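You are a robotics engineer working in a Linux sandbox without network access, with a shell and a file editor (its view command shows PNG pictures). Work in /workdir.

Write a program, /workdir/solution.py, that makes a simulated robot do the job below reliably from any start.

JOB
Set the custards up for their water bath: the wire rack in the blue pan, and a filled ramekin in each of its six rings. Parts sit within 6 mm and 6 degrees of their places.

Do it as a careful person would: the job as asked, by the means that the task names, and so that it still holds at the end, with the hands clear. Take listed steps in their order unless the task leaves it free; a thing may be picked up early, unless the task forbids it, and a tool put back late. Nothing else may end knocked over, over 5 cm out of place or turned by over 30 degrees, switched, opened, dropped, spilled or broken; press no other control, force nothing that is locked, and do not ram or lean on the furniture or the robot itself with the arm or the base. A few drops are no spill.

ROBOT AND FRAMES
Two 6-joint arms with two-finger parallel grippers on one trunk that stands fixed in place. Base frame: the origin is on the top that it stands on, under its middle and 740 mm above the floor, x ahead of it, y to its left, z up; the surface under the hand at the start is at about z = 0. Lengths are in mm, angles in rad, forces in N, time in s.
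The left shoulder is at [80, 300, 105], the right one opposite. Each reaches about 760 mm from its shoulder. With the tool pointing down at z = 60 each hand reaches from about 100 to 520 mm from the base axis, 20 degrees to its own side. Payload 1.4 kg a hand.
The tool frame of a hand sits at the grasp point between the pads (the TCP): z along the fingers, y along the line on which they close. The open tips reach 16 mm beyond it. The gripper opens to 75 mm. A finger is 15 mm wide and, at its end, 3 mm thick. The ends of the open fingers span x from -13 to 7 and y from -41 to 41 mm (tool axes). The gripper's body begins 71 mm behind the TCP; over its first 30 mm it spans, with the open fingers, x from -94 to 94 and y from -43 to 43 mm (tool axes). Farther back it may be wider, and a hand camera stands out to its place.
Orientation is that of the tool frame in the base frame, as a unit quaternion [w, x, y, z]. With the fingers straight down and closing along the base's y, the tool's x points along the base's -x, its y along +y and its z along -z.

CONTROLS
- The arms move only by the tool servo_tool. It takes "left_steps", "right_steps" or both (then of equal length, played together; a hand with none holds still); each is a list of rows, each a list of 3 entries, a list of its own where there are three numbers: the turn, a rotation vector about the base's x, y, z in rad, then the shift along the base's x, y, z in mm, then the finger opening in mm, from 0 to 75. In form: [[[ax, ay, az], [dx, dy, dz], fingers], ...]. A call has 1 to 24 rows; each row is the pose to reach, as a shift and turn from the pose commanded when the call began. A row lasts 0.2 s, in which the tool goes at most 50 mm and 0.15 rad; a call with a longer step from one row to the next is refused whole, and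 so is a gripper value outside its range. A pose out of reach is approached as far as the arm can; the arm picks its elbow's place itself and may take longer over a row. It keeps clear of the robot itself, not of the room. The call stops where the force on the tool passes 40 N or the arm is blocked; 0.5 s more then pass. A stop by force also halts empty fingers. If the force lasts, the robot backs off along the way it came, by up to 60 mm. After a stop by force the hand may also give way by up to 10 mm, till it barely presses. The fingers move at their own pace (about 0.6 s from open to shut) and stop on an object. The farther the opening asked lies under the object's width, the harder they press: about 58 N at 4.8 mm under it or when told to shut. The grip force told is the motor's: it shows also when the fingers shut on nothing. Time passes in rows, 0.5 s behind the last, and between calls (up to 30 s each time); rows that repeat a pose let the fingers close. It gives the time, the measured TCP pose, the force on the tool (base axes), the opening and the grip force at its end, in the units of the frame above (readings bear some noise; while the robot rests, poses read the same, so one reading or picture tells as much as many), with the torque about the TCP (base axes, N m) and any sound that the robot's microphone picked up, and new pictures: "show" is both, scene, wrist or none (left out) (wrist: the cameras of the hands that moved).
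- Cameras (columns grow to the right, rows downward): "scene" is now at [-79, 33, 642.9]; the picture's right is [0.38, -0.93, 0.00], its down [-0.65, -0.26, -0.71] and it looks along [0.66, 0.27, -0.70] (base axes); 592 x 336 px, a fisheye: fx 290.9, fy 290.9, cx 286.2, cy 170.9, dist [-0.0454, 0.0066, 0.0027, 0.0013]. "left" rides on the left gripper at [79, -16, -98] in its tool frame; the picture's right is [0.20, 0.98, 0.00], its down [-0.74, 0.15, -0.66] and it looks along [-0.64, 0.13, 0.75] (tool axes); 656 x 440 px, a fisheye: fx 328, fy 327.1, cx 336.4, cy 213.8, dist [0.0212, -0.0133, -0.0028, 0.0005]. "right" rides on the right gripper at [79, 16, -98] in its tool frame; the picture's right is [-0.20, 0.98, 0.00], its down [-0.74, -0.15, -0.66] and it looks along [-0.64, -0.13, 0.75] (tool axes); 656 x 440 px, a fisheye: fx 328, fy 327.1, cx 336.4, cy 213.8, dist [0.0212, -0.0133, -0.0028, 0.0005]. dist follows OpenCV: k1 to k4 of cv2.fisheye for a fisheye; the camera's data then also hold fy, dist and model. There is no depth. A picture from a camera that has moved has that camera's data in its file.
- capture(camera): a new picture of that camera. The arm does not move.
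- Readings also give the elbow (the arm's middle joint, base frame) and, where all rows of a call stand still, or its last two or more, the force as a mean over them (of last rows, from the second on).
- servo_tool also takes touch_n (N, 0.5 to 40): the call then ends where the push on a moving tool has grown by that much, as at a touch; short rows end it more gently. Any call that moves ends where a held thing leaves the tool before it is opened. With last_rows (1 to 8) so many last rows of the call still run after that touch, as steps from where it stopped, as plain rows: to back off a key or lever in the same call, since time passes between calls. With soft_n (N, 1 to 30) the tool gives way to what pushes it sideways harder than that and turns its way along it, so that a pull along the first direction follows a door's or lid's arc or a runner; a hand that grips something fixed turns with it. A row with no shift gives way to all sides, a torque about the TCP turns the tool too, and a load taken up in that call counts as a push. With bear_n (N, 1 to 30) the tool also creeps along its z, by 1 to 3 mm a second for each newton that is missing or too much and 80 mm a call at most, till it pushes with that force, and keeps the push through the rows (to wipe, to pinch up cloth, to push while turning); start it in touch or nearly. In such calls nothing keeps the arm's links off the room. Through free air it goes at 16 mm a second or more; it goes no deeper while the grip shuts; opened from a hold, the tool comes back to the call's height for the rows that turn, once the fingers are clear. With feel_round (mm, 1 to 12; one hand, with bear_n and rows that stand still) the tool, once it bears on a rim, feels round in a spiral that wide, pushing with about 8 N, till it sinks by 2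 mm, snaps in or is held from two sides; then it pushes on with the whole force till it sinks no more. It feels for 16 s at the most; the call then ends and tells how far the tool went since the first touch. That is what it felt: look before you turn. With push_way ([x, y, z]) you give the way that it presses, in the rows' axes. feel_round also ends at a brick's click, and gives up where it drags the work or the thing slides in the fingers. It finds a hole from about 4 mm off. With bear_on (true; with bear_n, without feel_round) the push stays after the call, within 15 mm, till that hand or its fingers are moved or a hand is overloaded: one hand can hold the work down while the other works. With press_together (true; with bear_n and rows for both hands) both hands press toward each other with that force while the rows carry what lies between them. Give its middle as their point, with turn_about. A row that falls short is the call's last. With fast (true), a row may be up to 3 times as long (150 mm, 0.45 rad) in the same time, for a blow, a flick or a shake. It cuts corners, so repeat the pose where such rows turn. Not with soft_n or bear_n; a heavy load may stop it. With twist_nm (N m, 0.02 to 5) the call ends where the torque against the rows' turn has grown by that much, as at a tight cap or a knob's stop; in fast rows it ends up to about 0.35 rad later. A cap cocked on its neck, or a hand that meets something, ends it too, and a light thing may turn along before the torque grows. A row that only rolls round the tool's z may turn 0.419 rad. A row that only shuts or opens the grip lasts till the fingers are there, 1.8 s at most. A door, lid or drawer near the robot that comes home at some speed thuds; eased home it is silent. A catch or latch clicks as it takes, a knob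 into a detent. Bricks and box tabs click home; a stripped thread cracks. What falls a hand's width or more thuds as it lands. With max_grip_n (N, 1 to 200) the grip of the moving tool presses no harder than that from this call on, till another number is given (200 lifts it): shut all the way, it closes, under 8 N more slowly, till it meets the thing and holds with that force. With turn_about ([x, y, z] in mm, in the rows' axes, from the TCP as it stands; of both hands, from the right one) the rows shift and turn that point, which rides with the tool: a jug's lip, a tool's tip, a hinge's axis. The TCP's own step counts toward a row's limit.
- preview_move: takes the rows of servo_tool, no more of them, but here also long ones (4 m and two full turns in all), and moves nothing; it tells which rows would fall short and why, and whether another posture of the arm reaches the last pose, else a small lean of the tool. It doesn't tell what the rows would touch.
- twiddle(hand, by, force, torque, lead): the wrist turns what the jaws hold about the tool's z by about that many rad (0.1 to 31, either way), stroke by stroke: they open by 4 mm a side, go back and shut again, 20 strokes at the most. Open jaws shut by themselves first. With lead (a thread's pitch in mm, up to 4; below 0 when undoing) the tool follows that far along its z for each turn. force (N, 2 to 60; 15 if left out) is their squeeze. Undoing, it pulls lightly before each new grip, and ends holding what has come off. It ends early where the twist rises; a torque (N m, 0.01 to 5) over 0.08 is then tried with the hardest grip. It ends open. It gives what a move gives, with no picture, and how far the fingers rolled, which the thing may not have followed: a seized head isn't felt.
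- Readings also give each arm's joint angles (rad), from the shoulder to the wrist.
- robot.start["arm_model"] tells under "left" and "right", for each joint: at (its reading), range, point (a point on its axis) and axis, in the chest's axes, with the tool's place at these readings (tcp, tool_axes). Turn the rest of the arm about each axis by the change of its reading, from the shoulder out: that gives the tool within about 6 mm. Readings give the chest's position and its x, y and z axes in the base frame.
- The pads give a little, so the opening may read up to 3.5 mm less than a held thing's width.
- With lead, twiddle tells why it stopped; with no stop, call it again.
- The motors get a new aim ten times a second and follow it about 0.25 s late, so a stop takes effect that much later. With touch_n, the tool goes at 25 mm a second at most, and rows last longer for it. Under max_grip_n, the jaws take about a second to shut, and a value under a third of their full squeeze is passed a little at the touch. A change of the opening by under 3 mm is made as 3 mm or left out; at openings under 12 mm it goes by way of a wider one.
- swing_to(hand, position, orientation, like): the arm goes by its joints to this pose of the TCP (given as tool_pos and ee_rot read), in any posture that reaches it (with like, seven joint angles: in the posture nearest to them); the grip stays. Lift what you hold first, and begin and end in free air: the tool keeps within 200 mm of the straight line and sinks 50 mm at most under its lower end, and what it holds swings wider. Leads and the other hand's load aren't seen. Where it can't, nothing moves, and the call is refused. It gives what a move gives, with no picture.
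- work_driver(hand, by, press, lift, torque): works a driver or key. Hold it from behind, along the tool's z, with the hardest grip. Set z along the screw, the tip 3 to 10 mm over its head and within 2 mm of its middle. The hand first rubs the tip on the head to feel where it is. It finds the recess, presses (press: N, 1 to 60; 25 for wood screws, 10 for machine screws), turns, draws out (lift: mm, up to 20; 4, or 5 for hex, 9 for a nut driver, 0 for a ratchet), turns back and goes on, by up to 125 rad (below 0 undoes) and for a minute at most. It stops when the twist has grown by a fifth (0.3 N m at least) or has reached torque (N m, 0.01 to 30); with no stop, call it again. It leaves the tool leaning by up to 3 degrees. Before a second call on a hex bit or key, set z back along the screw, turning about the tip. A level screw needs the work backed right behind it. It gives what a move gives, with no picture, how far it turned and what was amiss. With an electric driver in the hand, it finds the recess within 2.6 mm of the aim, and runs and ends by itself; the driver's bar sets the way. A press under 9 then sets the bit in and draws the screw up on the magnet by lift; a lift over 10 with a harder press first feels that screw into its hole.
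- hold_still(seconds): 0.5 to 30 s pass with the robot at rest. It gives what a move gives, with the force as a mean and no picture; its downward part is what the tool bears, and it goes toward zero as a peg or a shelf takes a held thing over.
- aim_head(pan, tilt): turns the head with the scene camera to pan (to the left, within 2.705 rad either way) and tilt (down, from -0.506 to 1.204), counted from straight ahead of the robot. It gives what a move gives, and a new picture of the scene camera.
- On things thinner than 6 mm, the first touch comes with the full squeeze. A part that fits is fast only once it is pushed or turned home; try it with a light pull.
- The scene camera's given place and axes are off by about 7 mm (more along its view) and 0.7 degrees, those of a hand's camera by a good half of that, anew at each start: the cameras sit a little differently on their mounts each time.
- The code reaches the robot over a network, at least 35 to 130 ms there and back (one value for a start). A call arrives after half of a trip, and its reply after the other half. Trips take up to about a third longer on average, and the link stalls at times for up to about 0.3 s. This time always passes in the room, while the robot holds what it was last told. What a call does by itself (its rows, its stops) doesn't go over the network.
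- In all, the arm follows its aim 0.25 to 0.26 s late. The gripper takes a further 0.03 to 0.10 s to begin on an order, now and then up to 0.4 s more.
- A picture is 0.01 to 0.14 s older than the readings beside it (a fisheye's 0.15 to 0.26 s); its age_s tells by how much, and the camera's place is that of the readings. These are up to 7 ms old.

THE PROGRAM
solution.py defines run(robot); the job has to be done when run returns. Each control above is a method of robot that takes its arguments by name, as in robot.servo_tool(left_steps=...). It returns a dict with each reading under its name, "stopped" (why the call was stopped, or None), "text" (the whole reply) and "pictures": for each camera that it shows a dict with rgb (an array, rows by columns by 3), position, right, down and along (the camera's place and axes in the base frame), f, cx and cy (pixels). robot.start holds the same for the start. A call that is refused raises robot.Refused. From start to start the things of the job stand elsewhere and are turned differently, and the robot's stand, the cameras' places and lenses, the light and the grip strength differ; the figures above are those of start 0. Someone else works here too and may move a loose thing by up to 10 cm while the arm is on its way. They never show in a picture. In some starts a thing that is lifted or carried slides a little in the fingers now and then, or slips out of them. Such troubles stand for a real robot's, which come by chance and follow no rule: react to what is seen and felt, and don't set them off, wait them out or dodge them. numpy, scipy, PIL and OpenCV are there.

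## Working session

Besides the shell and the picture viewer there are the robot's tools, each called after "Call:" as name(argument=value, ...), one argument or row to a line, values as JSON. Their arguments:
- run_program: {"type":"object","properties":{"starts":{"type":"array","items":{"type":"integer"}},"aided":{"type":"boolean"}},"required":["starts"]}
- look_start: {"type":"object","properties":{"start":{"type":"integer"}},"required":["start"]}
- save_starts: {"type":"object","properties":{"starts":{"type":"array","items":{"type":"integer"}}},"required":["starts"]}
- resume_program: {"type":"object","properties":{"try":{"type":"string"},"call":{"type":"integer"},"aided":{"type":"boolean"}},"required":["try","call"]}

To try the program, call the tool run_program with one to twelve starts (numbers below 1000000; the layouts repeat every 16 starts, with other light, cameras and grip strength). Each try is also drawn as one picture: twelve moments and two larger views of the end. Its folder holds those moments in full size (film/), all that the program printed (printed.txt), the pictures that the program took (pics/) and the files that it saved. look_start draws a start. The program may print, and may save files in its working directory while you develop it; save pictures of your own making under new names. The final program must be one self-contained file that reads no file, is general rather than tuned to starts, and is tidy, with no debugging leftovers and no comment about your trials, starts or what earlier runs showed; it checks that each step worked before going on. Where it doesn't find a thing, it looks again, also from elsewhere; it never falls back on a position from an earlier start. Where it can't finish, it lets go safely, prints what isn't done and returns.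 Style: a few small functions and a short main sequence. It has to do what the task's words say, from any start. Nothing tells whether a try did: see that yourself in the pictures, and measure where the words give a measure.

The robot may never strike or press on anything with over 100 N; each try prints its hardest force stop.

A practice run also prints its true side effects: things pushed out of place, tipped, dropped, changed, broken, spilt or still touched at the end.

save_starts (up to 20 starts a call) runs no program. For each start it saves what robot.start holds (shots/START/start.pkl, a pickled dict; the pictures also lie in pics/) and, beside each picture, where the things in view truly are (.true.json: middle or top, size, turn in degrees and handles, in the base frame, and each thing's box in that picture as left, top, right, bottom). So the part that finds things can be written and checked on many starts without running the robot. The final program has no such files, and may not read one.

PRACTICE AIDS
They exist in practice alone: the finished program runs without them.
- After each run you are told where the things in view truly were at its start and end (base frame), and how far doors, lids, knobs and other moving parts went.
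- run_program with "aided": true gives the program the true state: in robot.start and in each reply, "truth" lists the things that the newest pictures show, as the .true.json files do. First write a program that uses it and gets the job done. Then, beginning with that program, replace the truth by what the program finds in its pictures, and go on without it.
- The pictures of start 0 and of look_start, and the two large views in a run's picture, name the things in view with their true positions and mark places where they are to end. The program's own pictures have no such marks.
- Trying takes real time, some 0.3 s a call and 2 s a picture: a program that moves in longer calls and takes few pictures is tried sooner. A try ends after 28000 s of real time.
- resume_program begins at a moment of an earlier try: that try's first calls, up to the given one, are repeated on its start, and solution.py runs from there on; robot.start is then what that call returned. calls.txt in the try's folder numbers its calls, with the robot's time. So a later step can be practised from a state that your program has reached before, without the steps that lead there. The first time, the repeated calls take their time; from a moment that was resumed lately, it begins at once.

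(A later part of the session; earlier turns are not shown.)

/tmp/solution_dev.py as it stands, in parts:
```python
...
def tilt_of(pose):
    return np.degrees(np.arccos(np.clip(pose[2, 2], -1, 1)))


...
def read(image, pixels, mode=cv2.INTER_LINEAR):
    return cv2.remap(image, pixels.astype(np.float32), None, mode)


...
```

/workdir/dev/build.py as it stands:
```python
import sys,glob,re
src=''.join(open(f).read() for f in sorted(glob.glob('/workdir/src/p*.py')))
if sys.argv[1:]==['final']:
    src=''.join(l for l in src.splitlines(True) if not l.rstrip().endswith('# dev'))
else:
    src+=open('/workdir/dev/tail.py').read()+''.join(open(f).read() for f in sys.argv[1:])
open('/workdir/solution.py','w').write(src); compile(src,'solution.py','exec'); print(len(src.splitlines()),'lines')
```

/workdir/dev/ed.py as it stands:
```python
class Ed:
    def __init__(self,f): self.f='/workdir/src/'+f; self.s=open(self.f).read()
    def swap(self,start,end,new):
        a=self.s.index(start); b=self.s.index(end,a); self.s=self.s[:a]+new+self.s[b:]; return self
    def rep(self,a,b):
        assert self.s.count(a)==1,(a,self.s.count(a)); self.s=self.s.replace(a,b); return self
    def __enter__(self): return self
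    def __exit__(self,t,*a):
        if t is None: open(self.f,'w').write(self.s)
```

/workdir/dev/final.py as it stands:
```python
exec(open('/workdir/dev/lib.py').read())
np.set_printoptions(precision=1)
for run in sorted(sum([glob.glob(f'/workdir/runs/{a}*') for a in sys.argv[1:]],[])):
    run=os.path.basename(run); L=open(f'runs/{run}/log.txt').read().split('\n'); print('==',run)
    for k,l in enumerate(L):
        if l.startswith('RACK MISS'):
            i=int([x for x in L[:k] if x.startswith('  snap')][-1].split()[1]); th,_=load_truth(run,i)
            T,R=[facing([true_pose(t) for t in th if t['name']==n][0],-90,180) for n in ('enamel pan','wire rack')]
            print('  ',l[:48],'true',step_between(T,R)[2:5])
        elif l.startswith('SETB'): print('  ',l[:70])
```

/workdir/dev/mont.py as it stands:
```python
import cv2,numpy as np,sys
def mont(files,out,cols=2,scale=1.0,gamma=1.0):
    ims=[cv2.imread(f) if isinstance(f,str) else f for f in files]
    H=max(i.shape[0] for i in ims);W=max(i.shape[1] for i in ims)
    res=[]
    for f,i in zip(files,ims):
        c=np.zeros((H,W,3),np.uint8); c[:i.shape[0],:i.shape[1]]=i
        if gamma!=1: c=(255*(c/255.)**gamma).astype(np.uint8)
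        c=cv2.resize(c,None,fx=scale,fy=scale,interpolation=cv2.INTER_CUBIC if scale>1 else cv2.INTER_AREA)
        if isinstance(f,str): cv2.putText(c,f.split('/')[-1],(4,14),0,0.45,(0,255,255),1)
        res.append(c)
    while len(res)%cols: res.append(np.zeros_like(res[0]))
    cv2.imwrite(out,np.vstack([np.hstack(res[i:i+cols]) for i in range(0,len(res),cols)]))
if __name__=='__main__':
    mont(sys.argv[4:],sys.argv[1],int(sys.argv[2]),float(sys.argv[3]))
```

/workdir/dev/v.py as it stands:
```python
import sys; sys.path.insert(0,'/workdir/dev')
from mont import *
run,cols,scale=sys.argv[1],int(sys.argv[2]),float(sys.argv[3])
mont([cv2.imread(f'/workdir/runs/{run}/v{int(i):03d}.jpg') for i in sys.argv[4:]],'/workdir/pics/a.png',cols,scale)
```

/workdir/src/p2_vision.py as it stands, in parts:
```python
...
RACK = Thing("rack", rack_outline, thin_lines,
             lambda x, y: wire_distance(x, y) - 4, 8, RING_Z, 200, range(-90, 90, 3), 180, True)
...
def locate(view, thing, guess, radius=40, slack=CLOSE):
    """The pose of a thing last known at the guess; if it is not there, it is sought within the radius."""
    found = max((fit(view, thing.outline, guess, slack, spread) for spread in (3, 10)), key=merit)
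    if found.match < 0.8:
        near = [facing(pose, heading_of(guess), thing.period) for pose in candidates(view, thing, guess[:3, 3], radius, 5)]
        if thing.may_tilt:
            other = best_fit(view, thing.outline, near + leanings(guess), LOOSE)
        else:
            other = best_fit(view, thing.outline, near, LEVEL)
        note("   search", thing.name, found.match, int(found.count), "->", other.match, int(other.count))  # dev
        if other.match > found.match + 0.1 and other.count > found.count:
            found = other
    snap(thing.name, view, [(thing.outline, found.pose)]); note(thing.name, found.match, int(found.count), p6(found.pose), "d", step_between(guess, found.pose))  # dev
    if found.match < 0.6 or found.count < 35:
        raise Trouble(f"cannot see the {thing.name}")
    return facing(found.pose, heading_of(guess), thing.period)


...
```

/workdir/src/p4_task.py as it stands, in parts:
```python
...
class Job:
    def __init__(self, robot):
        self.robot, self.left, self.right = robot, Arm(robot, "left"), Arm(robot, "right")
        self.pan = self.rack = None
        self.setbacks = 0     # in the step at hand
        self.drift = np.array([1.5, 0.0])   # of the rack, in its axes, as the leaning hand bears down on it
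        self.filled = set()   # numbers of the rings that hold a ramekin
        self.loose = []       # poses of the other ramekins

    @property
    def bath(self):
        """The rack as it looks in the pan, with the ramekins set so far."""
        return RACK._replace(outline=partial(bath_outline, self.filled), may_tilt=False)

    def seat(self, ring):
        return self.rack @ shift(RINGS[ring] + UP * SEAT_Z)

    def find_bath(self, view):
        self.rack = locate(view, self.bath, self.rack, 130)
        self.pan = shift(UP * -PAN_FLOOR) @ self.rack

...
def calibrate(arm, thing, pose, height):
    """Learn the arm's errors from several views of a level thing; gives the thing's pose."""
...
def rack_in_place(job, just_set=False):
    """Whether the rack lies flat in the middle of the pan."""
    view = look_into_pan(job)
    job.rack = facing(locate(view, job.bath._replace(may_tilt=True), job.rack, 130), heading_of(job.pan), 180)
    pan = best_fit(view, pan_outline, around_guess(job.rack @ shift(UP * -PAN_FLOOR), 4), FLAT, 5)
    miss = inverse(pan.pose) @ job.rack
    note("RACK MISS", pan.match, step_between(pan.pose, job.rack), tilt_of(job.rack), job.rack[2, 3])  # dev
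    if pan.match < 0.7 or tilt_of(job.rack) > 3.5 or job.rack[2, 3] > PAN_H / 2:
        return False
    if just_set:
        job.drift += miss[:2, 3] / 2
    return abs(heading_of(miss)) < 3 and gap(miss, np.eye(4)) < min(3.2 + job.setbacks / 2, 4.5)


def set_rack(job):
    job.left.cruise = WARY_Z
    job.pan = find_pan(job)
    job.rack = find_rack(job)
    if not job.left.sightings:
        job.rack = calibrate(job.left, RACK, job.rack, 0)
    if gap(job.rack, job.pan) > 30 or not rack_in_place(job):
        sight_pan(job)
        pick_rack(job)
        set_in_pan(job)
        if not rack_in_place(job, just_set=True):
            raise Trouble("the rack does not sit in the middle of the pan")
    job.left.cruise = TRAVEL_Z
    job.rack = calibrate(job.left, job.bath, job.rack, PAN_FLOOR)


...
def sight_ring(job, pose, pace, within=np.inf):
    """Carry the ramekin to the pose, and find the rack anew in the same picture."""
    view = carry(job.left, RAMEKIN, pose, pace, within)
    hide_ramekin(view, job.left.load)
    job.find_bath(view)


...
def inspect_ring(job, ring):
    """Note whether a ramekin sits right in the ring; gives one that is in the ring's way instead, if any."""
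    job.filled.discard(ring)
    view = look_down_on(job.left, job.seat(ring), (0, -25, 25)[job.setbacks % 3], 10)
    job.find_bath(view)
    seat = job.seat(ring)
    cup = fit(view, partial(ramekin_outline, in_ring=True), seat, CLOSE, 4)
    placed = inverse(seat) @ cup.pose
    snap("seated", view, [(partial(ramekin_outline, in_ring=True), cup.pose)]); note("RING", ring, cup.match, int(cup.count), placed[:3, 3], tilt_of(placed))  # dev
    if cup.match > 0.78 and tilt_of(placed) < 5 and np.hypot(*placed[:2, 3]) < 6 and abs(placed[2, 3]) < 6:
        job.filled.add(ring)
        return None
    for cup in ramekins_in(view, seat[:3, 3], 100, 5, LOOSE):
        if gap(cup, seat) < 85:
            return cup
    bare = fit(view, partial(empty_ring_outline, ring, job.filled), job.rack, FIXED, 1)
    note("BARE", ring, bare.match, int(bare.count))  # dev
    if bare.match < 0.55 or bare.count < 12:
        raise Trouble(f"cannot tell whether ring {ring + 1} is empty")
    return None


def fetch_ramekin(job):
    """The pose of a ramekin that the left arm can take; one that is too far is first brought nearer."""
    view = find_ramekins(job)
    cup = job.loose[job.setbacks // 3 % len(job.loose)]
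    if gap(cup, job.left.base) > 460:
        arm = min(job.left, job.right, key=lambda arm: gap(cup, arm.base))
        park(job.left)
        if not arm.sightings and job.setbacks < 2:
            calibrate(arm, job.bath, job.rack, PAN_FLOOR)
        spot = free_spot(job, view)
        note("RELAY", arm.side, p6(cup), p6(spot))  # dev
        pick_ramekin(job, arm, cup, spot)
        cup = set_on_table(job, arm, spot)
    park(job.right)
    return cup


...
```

```bash
cd /workdir; python3 dev/final.py 028; grep -B14 -A3 "SETBACK.*cannot see the rack" runs/028_start21/log.txt | cut -c1-150;  grep -B32 -A30 "SETBACK.*does not sit right" runs/028_start17/log.txt | cut -c1-150
```

```text
== 028_start17
   RACK MISS 0.99 [-0.  -0.   0.2 -2.  -0.2  3.2] 0 true [-0. -3. -1.]
   SETBACK 358.3 stopped in row 7 (right hand): the held thing left the t
   SETBACK 481.9 stopped in row 4 (left hand): the held thing left the to
   SETBACK 569.2 the ramekin does not sit right in ring 3
== 028_start18
   RACK MISS 0.99 [-0.  -0.  -0.  -0.9 -2.   3.2] 0 true [ 0. -2. -2.]
   SETBACK 158.1 stopped in row 7 (left hand): the held thing left the to
== 028_start21
   SETBACK 53.4 cannot see the rack
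   RACK MISS 0.99 [-0.  -0.  -0.2 -1.7 -0.6  3.2] 1 true [-0. -1.  0.]
   SETBACK 272.5 stopped in row 4 (left hand): the held thing left the to
   SETBACK 605.2 stopped in row 10 (left hand): the held thing left the t
   SETBACK 686.9 stopped in row 7 (right hand): the held thing left the t
pan 0.92 104 [373.4 247.    6.8   0.1   0.3 -89.1] d [ -0.3   0.1  -0.4  -8.1 -11.5   6.8]
    . l t 38.7 n 16 at [343.8 110.4  92.2] miss [ 0.1 -0.2  0.6 -1.8  1.8  2.2] F [-1.2, 1.3, -1.4] w 75.0  
  snap 6 pan
pan 0.94 64 [388.4 242.3  -1.5   0.6  -0.5 -88.8] d [ 0.8  0.5  0.3 14.9 -4.7 -8.3]
    . l t 41.6 n 6 at [345.  108.4 170.1] miss [-0.   0.3 -0.3  1.2 -2.  -4.9] F [-0.1, 0.2, -2.2] w 75.0  
    . l t 46.4 n 21 at [315.  521.6 177.8] miss [ 0.3  0.1 -0.3 -1.5 -0.5  2.8] F [1.0, -0.1, -0.3] w 75.0  
  snap 7 rack
rack 0.95 399 [345.  547.9  -0.2   0.3   0.1   1.1] d [-0.4  0.3  0.2 -1.7 -0.4 -0.8]
PICK RACK 80.0 8 [345.  547.9  -0.2   0.3   0.1   1.1]
    . l t 49.2 n 4 at [315.1 521.5 177.8] miss [-0.  -0.   0.1  0.1 -0.1  0. ] F [-0.4, -0.9, 0.1] w 46.0  
    . l t 52.3 n 13 at [339.1 549.4  66.3] miss [ 0.3 -0.2  0.4  0.6  1.5  3.8] F [-0.9, 0.1, 1.2] w 46.0  
   search rack 0.32 92 -> 0.49 192
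  snap 8 rack
rack 0.49 192 [364.8 538.1   0.7   0.2   0.   90.4] d [ 0.4  0.1 89.3 19.8 -9.8  0.9]
SETBACK 53.4 cannot see the rack
    . l t 56.6 n 7 at [339.8 549.1 167.4] miss [-0.6  0.5 -0.2  0.7 -0.2 -7.7] F [-0.4, -0.5, -0.9] w 46.0  
    . l t 58.9 n 9 at [245.3 482.7 178.8] miss [ 0.2  0.1 -0.4  1.3 -1.1  3.8] F [0.7, 2.1, 1.5] w 46.0  
  snap 9 head pan
    . l t 542.4 n 4 at [427.1 115.6 105.8] miss [ 0.3  0.2 -0.  -1.2  0.7 -0.3] F [-0.1, 1.3, -2.1] w 4.4  
    . l t 543.8 n 4 at [428.2 114.1 106.1] miss [-0.5  0.2  0.1  0.1 -0.5 -0.3] F [0.8, 0.2, -2.1] w 4.4  
  snap 104 ramekin
ramekin 1.0 90 [ 428.2  114.   106.     0.5    0.8 -101.1] d [ 0.1  0.1 -0.   0.  -0.1 -0.1]
  snap 105 rack
rack 0.88 134 [372.8 220.9   1.8   0.4   0.9 -88.9] d [-0.3  0.2  0.2  0.3  0.4 -1.1]
    . l t 546.6 n 5 at [428.4 112.3  89.9] miss [-0.1 -0.4 -0.2 -0.8 -2.5  1.8] F [7.4, -3.8, 0.9] w 4.4  
    . l t 548.0 n 4 at [429.6 114.5  89.5] miss [-0.1 -0.2  0.1  0.6  0.3  0.9] F [-2.0, 0.9, -2.9] w 4.4  
  snap 106 ramekin
ramekin 1.0 90 [ 429.6  114.5   89.5    0.     1.  -101.1] d [ 0. -0.  0. -0.  0.  0.]
  snap 107 rack
rack 0.88 133 [373.7 221.6   1.9   0.2   1.  -88.8] d [-0.1 -0.1  0.1  0.9  0.7  0.2]
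    . l t 550.7 n 4 at [431.6 115.7  86.8] miss [ 0.  -0.2  0.2  1.3 -0.3  1.5] F [0.2, -1.1, -1.4] w 4.4  
    . l t 552.0 n 4 at [430.7 116.9  84.5] miss [ 0.1  0.   0.1 -0.   1.1 -1.2] F [0.7, -1.1, -0.7] w 4.4  
    . l t 553.4 n 4 at [429.2 116.2  74.8] miss [-0.3  0.1 -0.1 -1.   0.5  0.4] F [1.3, -0.3, -0.7] w 4.4  
    . l t 554.8 n 4 at [429.6 114.6  68.3] miss [-0.  -0.1 -0.3 -0.6 -1.   1.2] F [1.1, 0.1, 0.1] w 4.4  
    . l t 556.1 n 4 at [430.6 115.5  62.3] miss [ 0.1  0.1 -0.1  0.4 -0.3 -1. ] F [-1.4, 0.7, -2.4] w 4.4  
    . l t 557.5 n 4 at [430.5 115.7  61.9] miss [-0.3 -0.4  0.   0.2 -0.2  4.3] F [2.9, -0.1, 3.0] w 4.4  
    . l t 558.9 n 4 at [431.2 116.2  62.4] miss [-0.4 -0.7  0.1  0.9  0.3  4.9] F [1.3, -0.3, 2.9] w 4.4  
OVER 3.16 [-0.4 -0.7  0.1  0.9  0.4  1.2]
    . l t 560.9 n 4 at [390.1 126.8  66.4] miss [ 0.1  0.1 -0.  -0.4  0.2 -0.1] F [0.0, 0.1, 0.3] w 22.2  
    . l t 562.6 n 6 at [396.4 123.8  90.3] miss [-0.3 -1.  -0.1  6.2 -2.9 -6.1] F [-0.6, -0.4, -1.3] w 22.2  
    . l t 564.2 n 5 at [394.9 124.7 150.3] miss [-0.1 -0.1 -0.  -1.5  0.8  0.3] F [-0.6, 0.1, 0.0] w 22.2  
    . l t 568.2 n 17 at [401.  115.4 153.7] miss [ 0.1 -0.  -0.2  0.8 -1.2  3.7] F [-4.5, 2.0, -2.4] w 22.2  
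   search rack 0.79 210 -> 0.79 209
  snap 108 rack
rack 0.79 210 [372.1 222.5   4.2   0.1   0.2 -88.8] d [ 0.8 -0.1 -0.  -1.6  0.8  2.3]
  snap 109 seated
RING 2 0.76 131 [ 1.3 -2.8  2.2] 2.56
   cup? 0.94 120 [425.7 114.7  64.2  -2.9  -1.   -0. ]
   cup? 0.97 130 [425.  221.8  61.5  -2.6  -2.5  -0.1]
  snap 110 cups
SETBACK 569.2 the ramekin does not sit right in ring 3
    . l t 573.5 n 7 at [402.3 129.  149. ] miss [ 0.3  0.1  0.7  0.6 -0.2 -1. ] F [3.3, -1.6, 2.1] w 22.2  
   search rack 0.76 145 -> 0.76 145
  snap 111 rack
rack 0.76 145 [372.1 222.1   4.    0.    0.3 -88.7] d [-0.2 -0.1  0.1 -0.1 -0.4 -0.2]
  snap 112 seated
RING 2 0.81 139 [-0.5 -2.3  1.7] 2.75
    . l t 578.1 n 9 at [297.2 325.1 150.7] miss [ 0.1 -0.1 -0.5  1.5 -1.8  0.7] F [3.2, -0.8, 1.1] w 22.2  
  snap 113 rack
rack 0.91 345 [374.3 220.7   1.5   0.5   0.1 -89. ] d [ 0.2  0.4 -0.3  2.2 -1.4 -2.5]
  snap 114 seated
RING 3 0.42 70 [ 4.8 -2.5  4.2] 0.73
   cup? 0.95 60 [425.1 330.   59.   -2.3  -0.4  -0.1]
  snap 115 cups
BARE 3 0.84 36
    . l t 583.1 n 9 at [243.  485.2 149.7] miss [-0.4  0.3  0.  -0.9  1.5 -0.3] F [1.2, -0.4, -0.4] w 22.2  
   cup? 1.0 133 [ 368.3 -170.6   53.    -1.3    0.9    0. ]
   cup? 0.99 127 [ 567.3 -250.1   52.5    6.4   -0.4    0. ]
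   cup? 0.86 113 [456.7 337.8  54.2   2.6  -0.3  -0. ]
   cup? 0.83 109 [456.3 118.6  54.7  -3.3   7.1   0.5]
   cup? 0.85 111 [453.2 228.   54.8  -3.9   4.5   0.6]
   cup? 0.87 115 [506.3 -64.7  53.9  -2.9   5.7   0.4]
  snap 116 cups
RELAY right [ 368.3 -170.6   53.    -1.3    0.9    0. ] [155.  40.  49.   0.   0.   0.]
    . r t 591.3 n 11 at [ 337.9 -181.4  149.2] miss [ 0.2 -0.   0.  -2.9  0.9 -0.7] F [0.3, -1.2, 1.9] w 22.2  
CREPT [ 0.  -0.1  0.  -0.1 -0.   0.5]
   cup? 0.99 124 [ 344.1 -166.    55.2    0.1    0.7   -0. ]
   cup? 1.0 31 [482.8 -62.3  49.5   0.2   1.9  -0. ]
   cup? 0.99 50 [ 533.7 -239.7   53.6    8.7   -1.3    0.1]
   cup? 0.78 95 [ 344.5 -171.4   53.7   -0.2   -8.    -0.2]
   cup? 0.99 125 [ 344.3 -165.9   55.2    0.4    0.9   -0. ]
```

```bash
cd /workdir; python3 dev/v.py 028_start17 2 1.2 108 109 111 112; grep -h "^RING" runs/02[348]*/log.txt | awk '{print $3}' | sort -n | awk '{a[int($1*20)/20]++} END{for(k in a) print k,a[k]}' | sort -n
```

```text
0.2 4
0.25 30
0.3 22
0.35 54
0.4 34
0.7 1
0.75 5
0.8 14
0.85 11
0.9 61
0.95 123
1 19
```

View /workdir/pics/a.png

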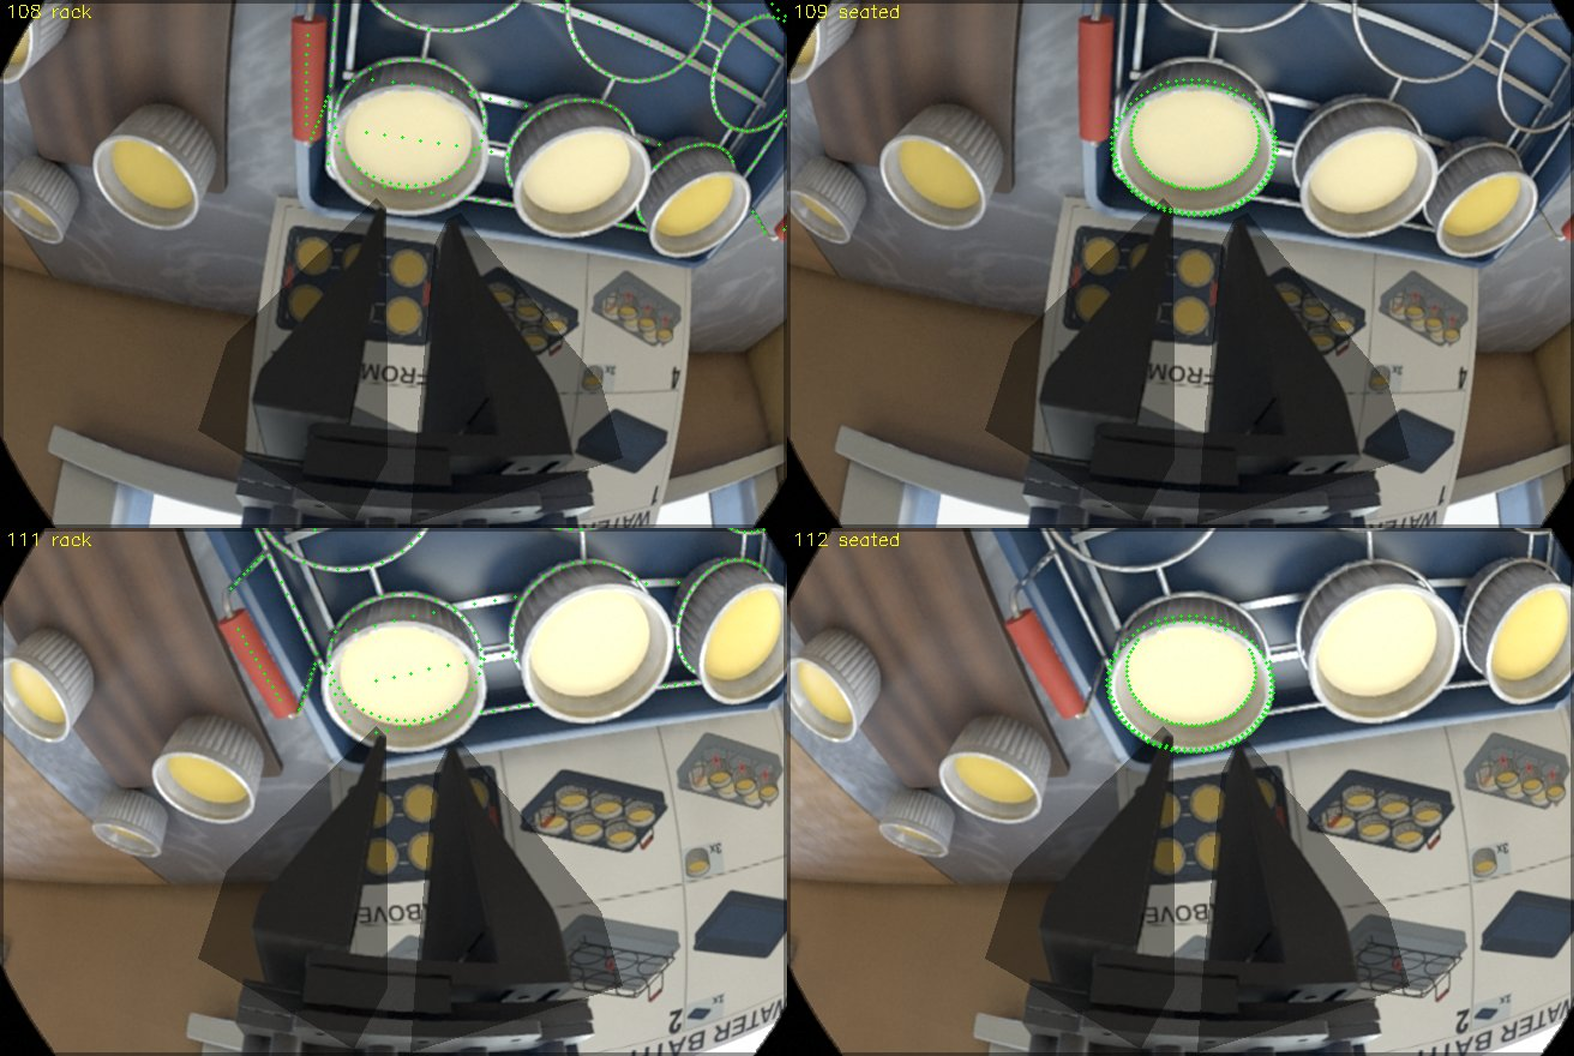

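```bash
cd /workdir; cat > dev/margins.py <<'E'
import sys,re,glob,os,numpy as np,collections
rows=collections.defaultdict(list)
for run in sorted(sum([glob.glob(f'/workdir/runs/{a}*') for a in sys.argv[1:]],[])):
    L=open(run+'/log.txt').read().split('\n')
    for k,l in enumerate(L):
        w=l.split()
        if not w: continue
        nxt=' '.join(L[k+1:k+3]); snap=L[k-1].split()[1] if L[k-1].startswith('  snap') else '?'
        where=os.path.basename(run)+':'+snap
        if w[0] in('rack','ramekin','pan'):
            key=w[0]+(' inspect' if 'seated' in L[k+1] else ''); rows[key].append((float(w[1]),int(w[2]),where))
        if w[0]=='BARE': rows['bare'].append((float(w[2]),int(w[3]),where))
        if w[0]=='HOVER': rows['hover'].append((float(w[2]),int(w[3]),where))
        if w[0]=='RING' and float(w[2])>0.5: rows['seated'].append((float(w[2]),int(w[3]),where))
        if l.startswith('head pan') or l.startswith('find rack'): rows[' '.join(w[:2])].append((float(w[2]),int(w[3]),where))
for k,v in rows.items():
    print(k,len(v),'\n   low match',sorted(v)[:7],'\n   low count',sorted(v,key=lambda r:r[1])[:5])
E
python3 dev/margins.py 023 024 028
```

```text
head pan 35 
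   low match [(0.98, 202, '024_start18:18'), (0.99, 200, '023_start12:0'), (0.99, 203, '024_start18:11'), (1.0, 142, '023_start11:16'), (1.0, 201, '023_start13:0'), (1.0, 201, '023_start9:0'), (1.0, 202, '023_start10:0')] 
   low count [(1.0, 142, '023_start11:16'), (0.99, 200, '023_start12:0'), (1.0, 201, '023_start13:0'), (1.0, 201, '023_start9:0'), (1.0, 202, '023_start10:0')]
find rack 41 
   low match [(0.27, 118, '024_start18:17'), (0.29, 126, '024_start18:16'), (0.64, 152, '024_start18:15'), (0.73, 53, '024_start18:14'), (0.77, 162, '024_start18:13'), (0.79, 326, '023_start15:1'), (0.81, 327, '024_start18:24')] 
   low count [(0.73, 53, '024_start18:14'), (0.89, 89, '024_start18:12'), (0.82, 89, '024_start18:19'), (0.27, 118, '024_start18:17'), (0.29, 126, '024_start18:16')]
rack 876 
   low match [(0.17, 44, '024_start18:22'), (0.28, 96, '024_start18:27'), (0.49, 192, '028_start21:8'), (0.71, 54, '023_start9:99'), (0.77, 172, '023_start10:12'), (0.79, 167, '023_start13:9'), (0.79, 168, '023_start15:12')] 
   low count [(0.17, 44, '024_start18:22'), (0.88, 45, '028_start18:87'), (0.98, 46, '028_start17:222'), (0.94, 47, '023_start13:86'), (0.9, 47, '024_start18:104')]
pan 54 
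   low match [(0.73, 94, '024_start18:21'), (0.92, 104, '028_start21:5'), (0.94, 64, '028_start21:6'), (0.98, 56, '024_start17:6'), (0.98, 100, '023_start9:19'), (0.98, 103, '024_start21:19'), (0.98, 120, '023_start11:19')] 
   low count [(0.98, 56, '024_start17:6'), (0.99, 58, '023_start11:6'), (1.0, 63, '023_start15:6'), (0.94, 64, '028_start21:6'), (1.0, 65, '023_start12:6')]
hover 27 
   low match [(0.81, 54, '023_start15:14'), (0.85, 61, '024_start19:14'), (0.86, 54, '024_start22:14'), (0.86, 62, '023_start10:25'), (0.86, 62, '023_start8:14'), (0.86, 63, '023_start10:14'), (0.87, 61, '023_start12:14')] 
   low count [(0.81, 54, '023_start15:14'), (0.86, 54, '024_start22:14'), (0.87, 61, '023_start12:14'), (0.85, 61, '024_start19:14'), (0.9, 61, '024_start31:14')]
rack inspect 378 
   low match [(0.63, 104, '023_start9:104'), (0.67, 100, '023_start15:174'), (0.67, 113, '028_start21:195'), (0.68, 116, '024_start16:192'), (0.69, 116, '024_start16:188'), (0.69, 116, '024_start20:192'), (0.69, 120, '023_start15:178')] 
   low count [(0.67, 100, '023_start15:174'), (0.7, 104, '023_start11:179'), (0.63, 104, '023_start9:104'), (0.72, 110, '024_start23:182'), (0.7, 111, '024_start25:171')]
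bare 144 
   low match [(0.71, 34, '023_start15:24'), (0.75, 33, '024_start16:38'), (0.75, 33, '024_start19:47'), (0.75, 36, '023_start13:21'), (0.76, 33, '023_start15:31'), (0.76, 37, '023_start12:21'), (0.76, 37, '024_start16:32')] 
   low count [(0.81, 29, '024_start23:154'), (0.82, 31, '023_start11:151'), (0.91, 32, '024_start31:103'), (0.77, 33, '023_start11:51'), (0.88, 33, '023_start12:127')]
ramekin 1488 
   low match [(0.08, 10, '024_start16:35'), (0.1, 12, '024_start20:94'), (0.65, 68, '024_start31:137'), (0.72, 71, '028_start17:51'), (0.72, 72, '028_start17:122'), (0.72, 74, '024_start17:136'), (0.72, 74, '028_start17:148')] 
   low count [(0.08, 10, '024_start16:35'), (0.1, 12, '024_start20:94'), (0.74, 64, '023_start13:108'), (0.74, 66, '023_start13:134'), (0.76, 66, '023_start15:111')]
seated 234 
   low match [(0.74, 127, '024_start17:182'), (0.76, 131, '028_start17:109'), (0.77, 132, '028_start17:192'), (0.77, 134, '028_start17:212'), (0.79, 137, '024_start17:100'), (0.79, 137, '024_start17:200'), (0.8, 135, '023_start9:185')] 
   low count [(0.74, 127, '024_start17:182'), (0.76, 131, '028_start17:109'), (0.77, 132, '028_start17:192'), (0.84, 134, '023_start9:191'), (0.77, 134, '028_start17:212')]
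```

```bash
cd /workdir; python3 - <<'E'
import sys; sys.path.insert(0,'/workdir/dev')
from mont import *
mont([cv2.imread(f'/workdir/runs/{r}/v{i:03d}.jpg') for r,i in (('024_start31',137),('028_start17',51),('023_start13',108),('023_start9',99),('028_start18',87),('028_start17',222))],'/workdir/pics/a.png',3,0.9)
E
grep -A1 "snap 137 " runs/024_start31/log.txt;  grep -A1 "snap 51 " runs/028_start17/log.txt; grep -A1 "snap 108 " runs/023_start13/log.txt; grep -A1 "snap 87 " runs/028_start18/log.txt; grep -A1 "snap 222 " runs/028_start17/log.txt
```

```text
  snap 137 ramekin
ramekin 0.65 68 [154.4  53.9 121.3  -0.8  -2.   75.1] d [ 2.  -1.1 -0.   1.4  0.1 -5. ]
  snap 51 ramekin
ramekin 0.72 71 [152.   38.2 123.6  -0.1   0.6  74.4] d [-0.5  0.  -0.   0.   0.9 -0.6]
  snap 108 ramekin
ramekin 0.74 64 [135.   48.5 159.5   0.7   0.  -72.8] d [ 0.1  0.9 -0.  -2.1  0.8  1.6]
  snap 87 rack
rack 0.88 45 [368.8 236.9  -1.3  -0.9   0.4 -88.8] d [ 0.1 -1.1 -0.7  1.4 -1.5 -4. ]
  snap 222 rack
rack 0.98 46 [371.5 218.    2.3   0.1   0.7 -89. ] d [-0.3  0.  -0.2 -1.7 -2.1  0.1]
```

View /workdir/pics/a.png

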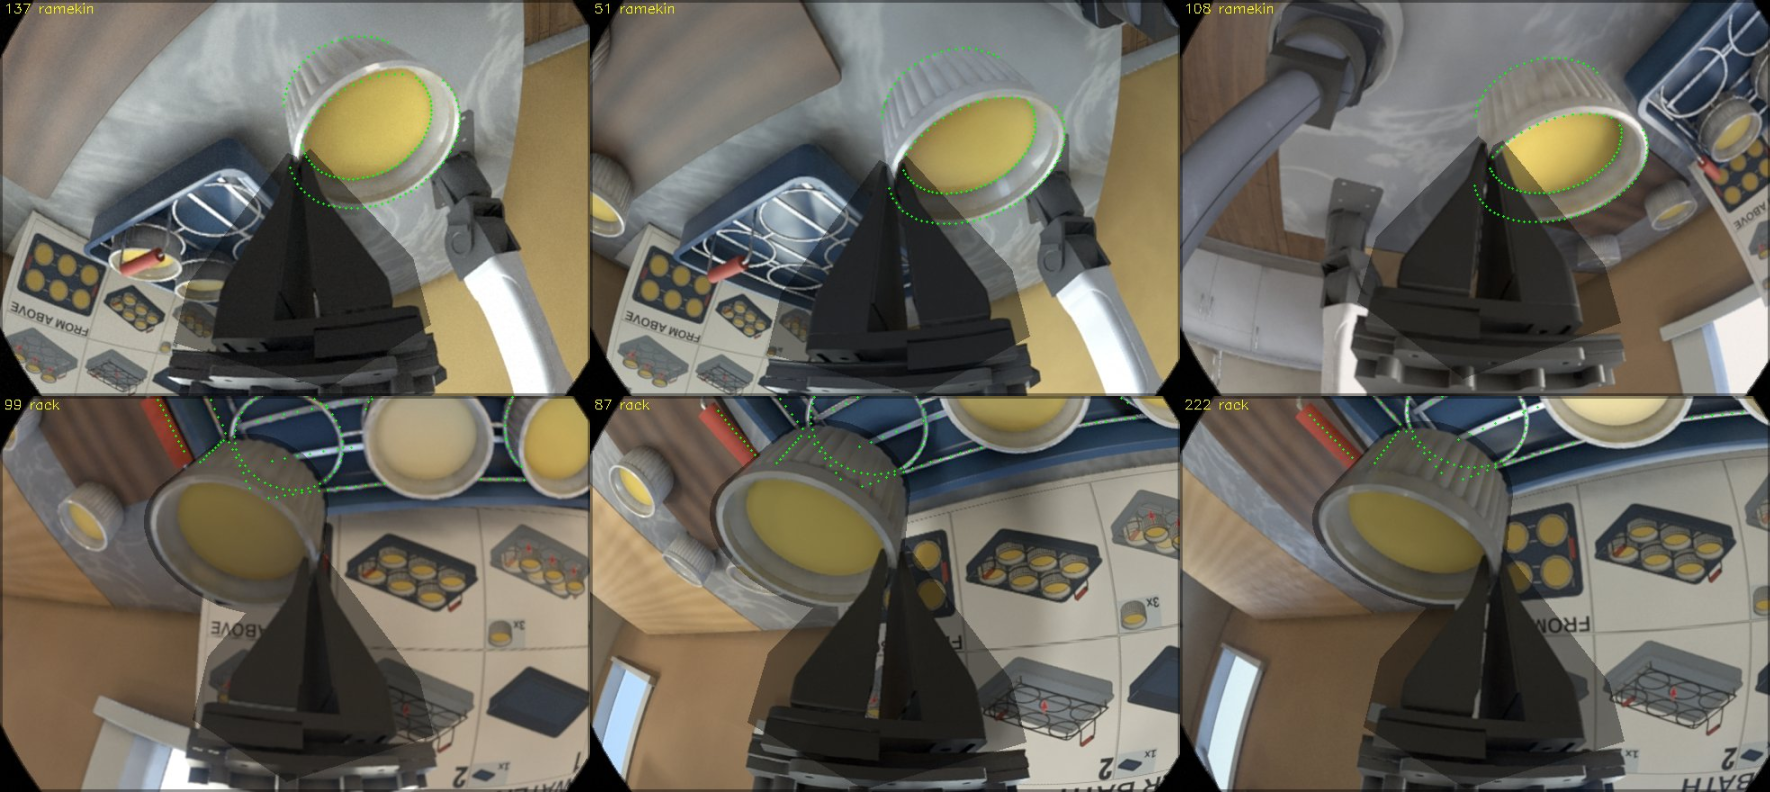

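```bash
cd /workdir; cat > /tmp/e.py <<'E'
exec(open('/workdir/dev/ed.py').read())
with Ed('p2_vision.py') as e:
    e.rep("found.match < 0.6 or found.count < 35:","found.match < 0.55 or found.count < 30:")
with Ed('p4_task.py') as e:
    e.swap('    @property\n    def bath(self):','    def seat(self','''    def bath(self, *rings):
        """The rack as it looks in the pan, with the ramekins set so far and perhaps others in these rings."""
        return RACK._replace(outline=partial(bath_outline, self.filled.union(rings)), may_tilt=False)

''')
    e.rep('''    def find_bath(self, view):
        self.rack = locate(view, self.bath, self.rack, 130)''','''    def find_bath(self, view, *rings):
        self.rack = locate(view, self.bath(*rings), self.rack, 130)''')
    e.rep("job.bath._replace","job.bath()._replace")
    e.rep("calibrate(job.left, job.bath,","calibrate(job.left, job.bath(),")
    e.rep("calibrate(arm, job.bath,","calibrate(arm, job.bath(),")
    e.rep('''    job.find_bath(view)
    seat = job.seat(ring)''','''    job.find_bath(view, ring)
    seat = job.seat(ring)''')
    e.rep("cup.match > 0.78 and tilt_of(placed)","cup.match > 0.7 and tilt_of(placed)")
E
python3 /tmp/e.py; python3 dev/build.py
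```

```text
1248 lines
```

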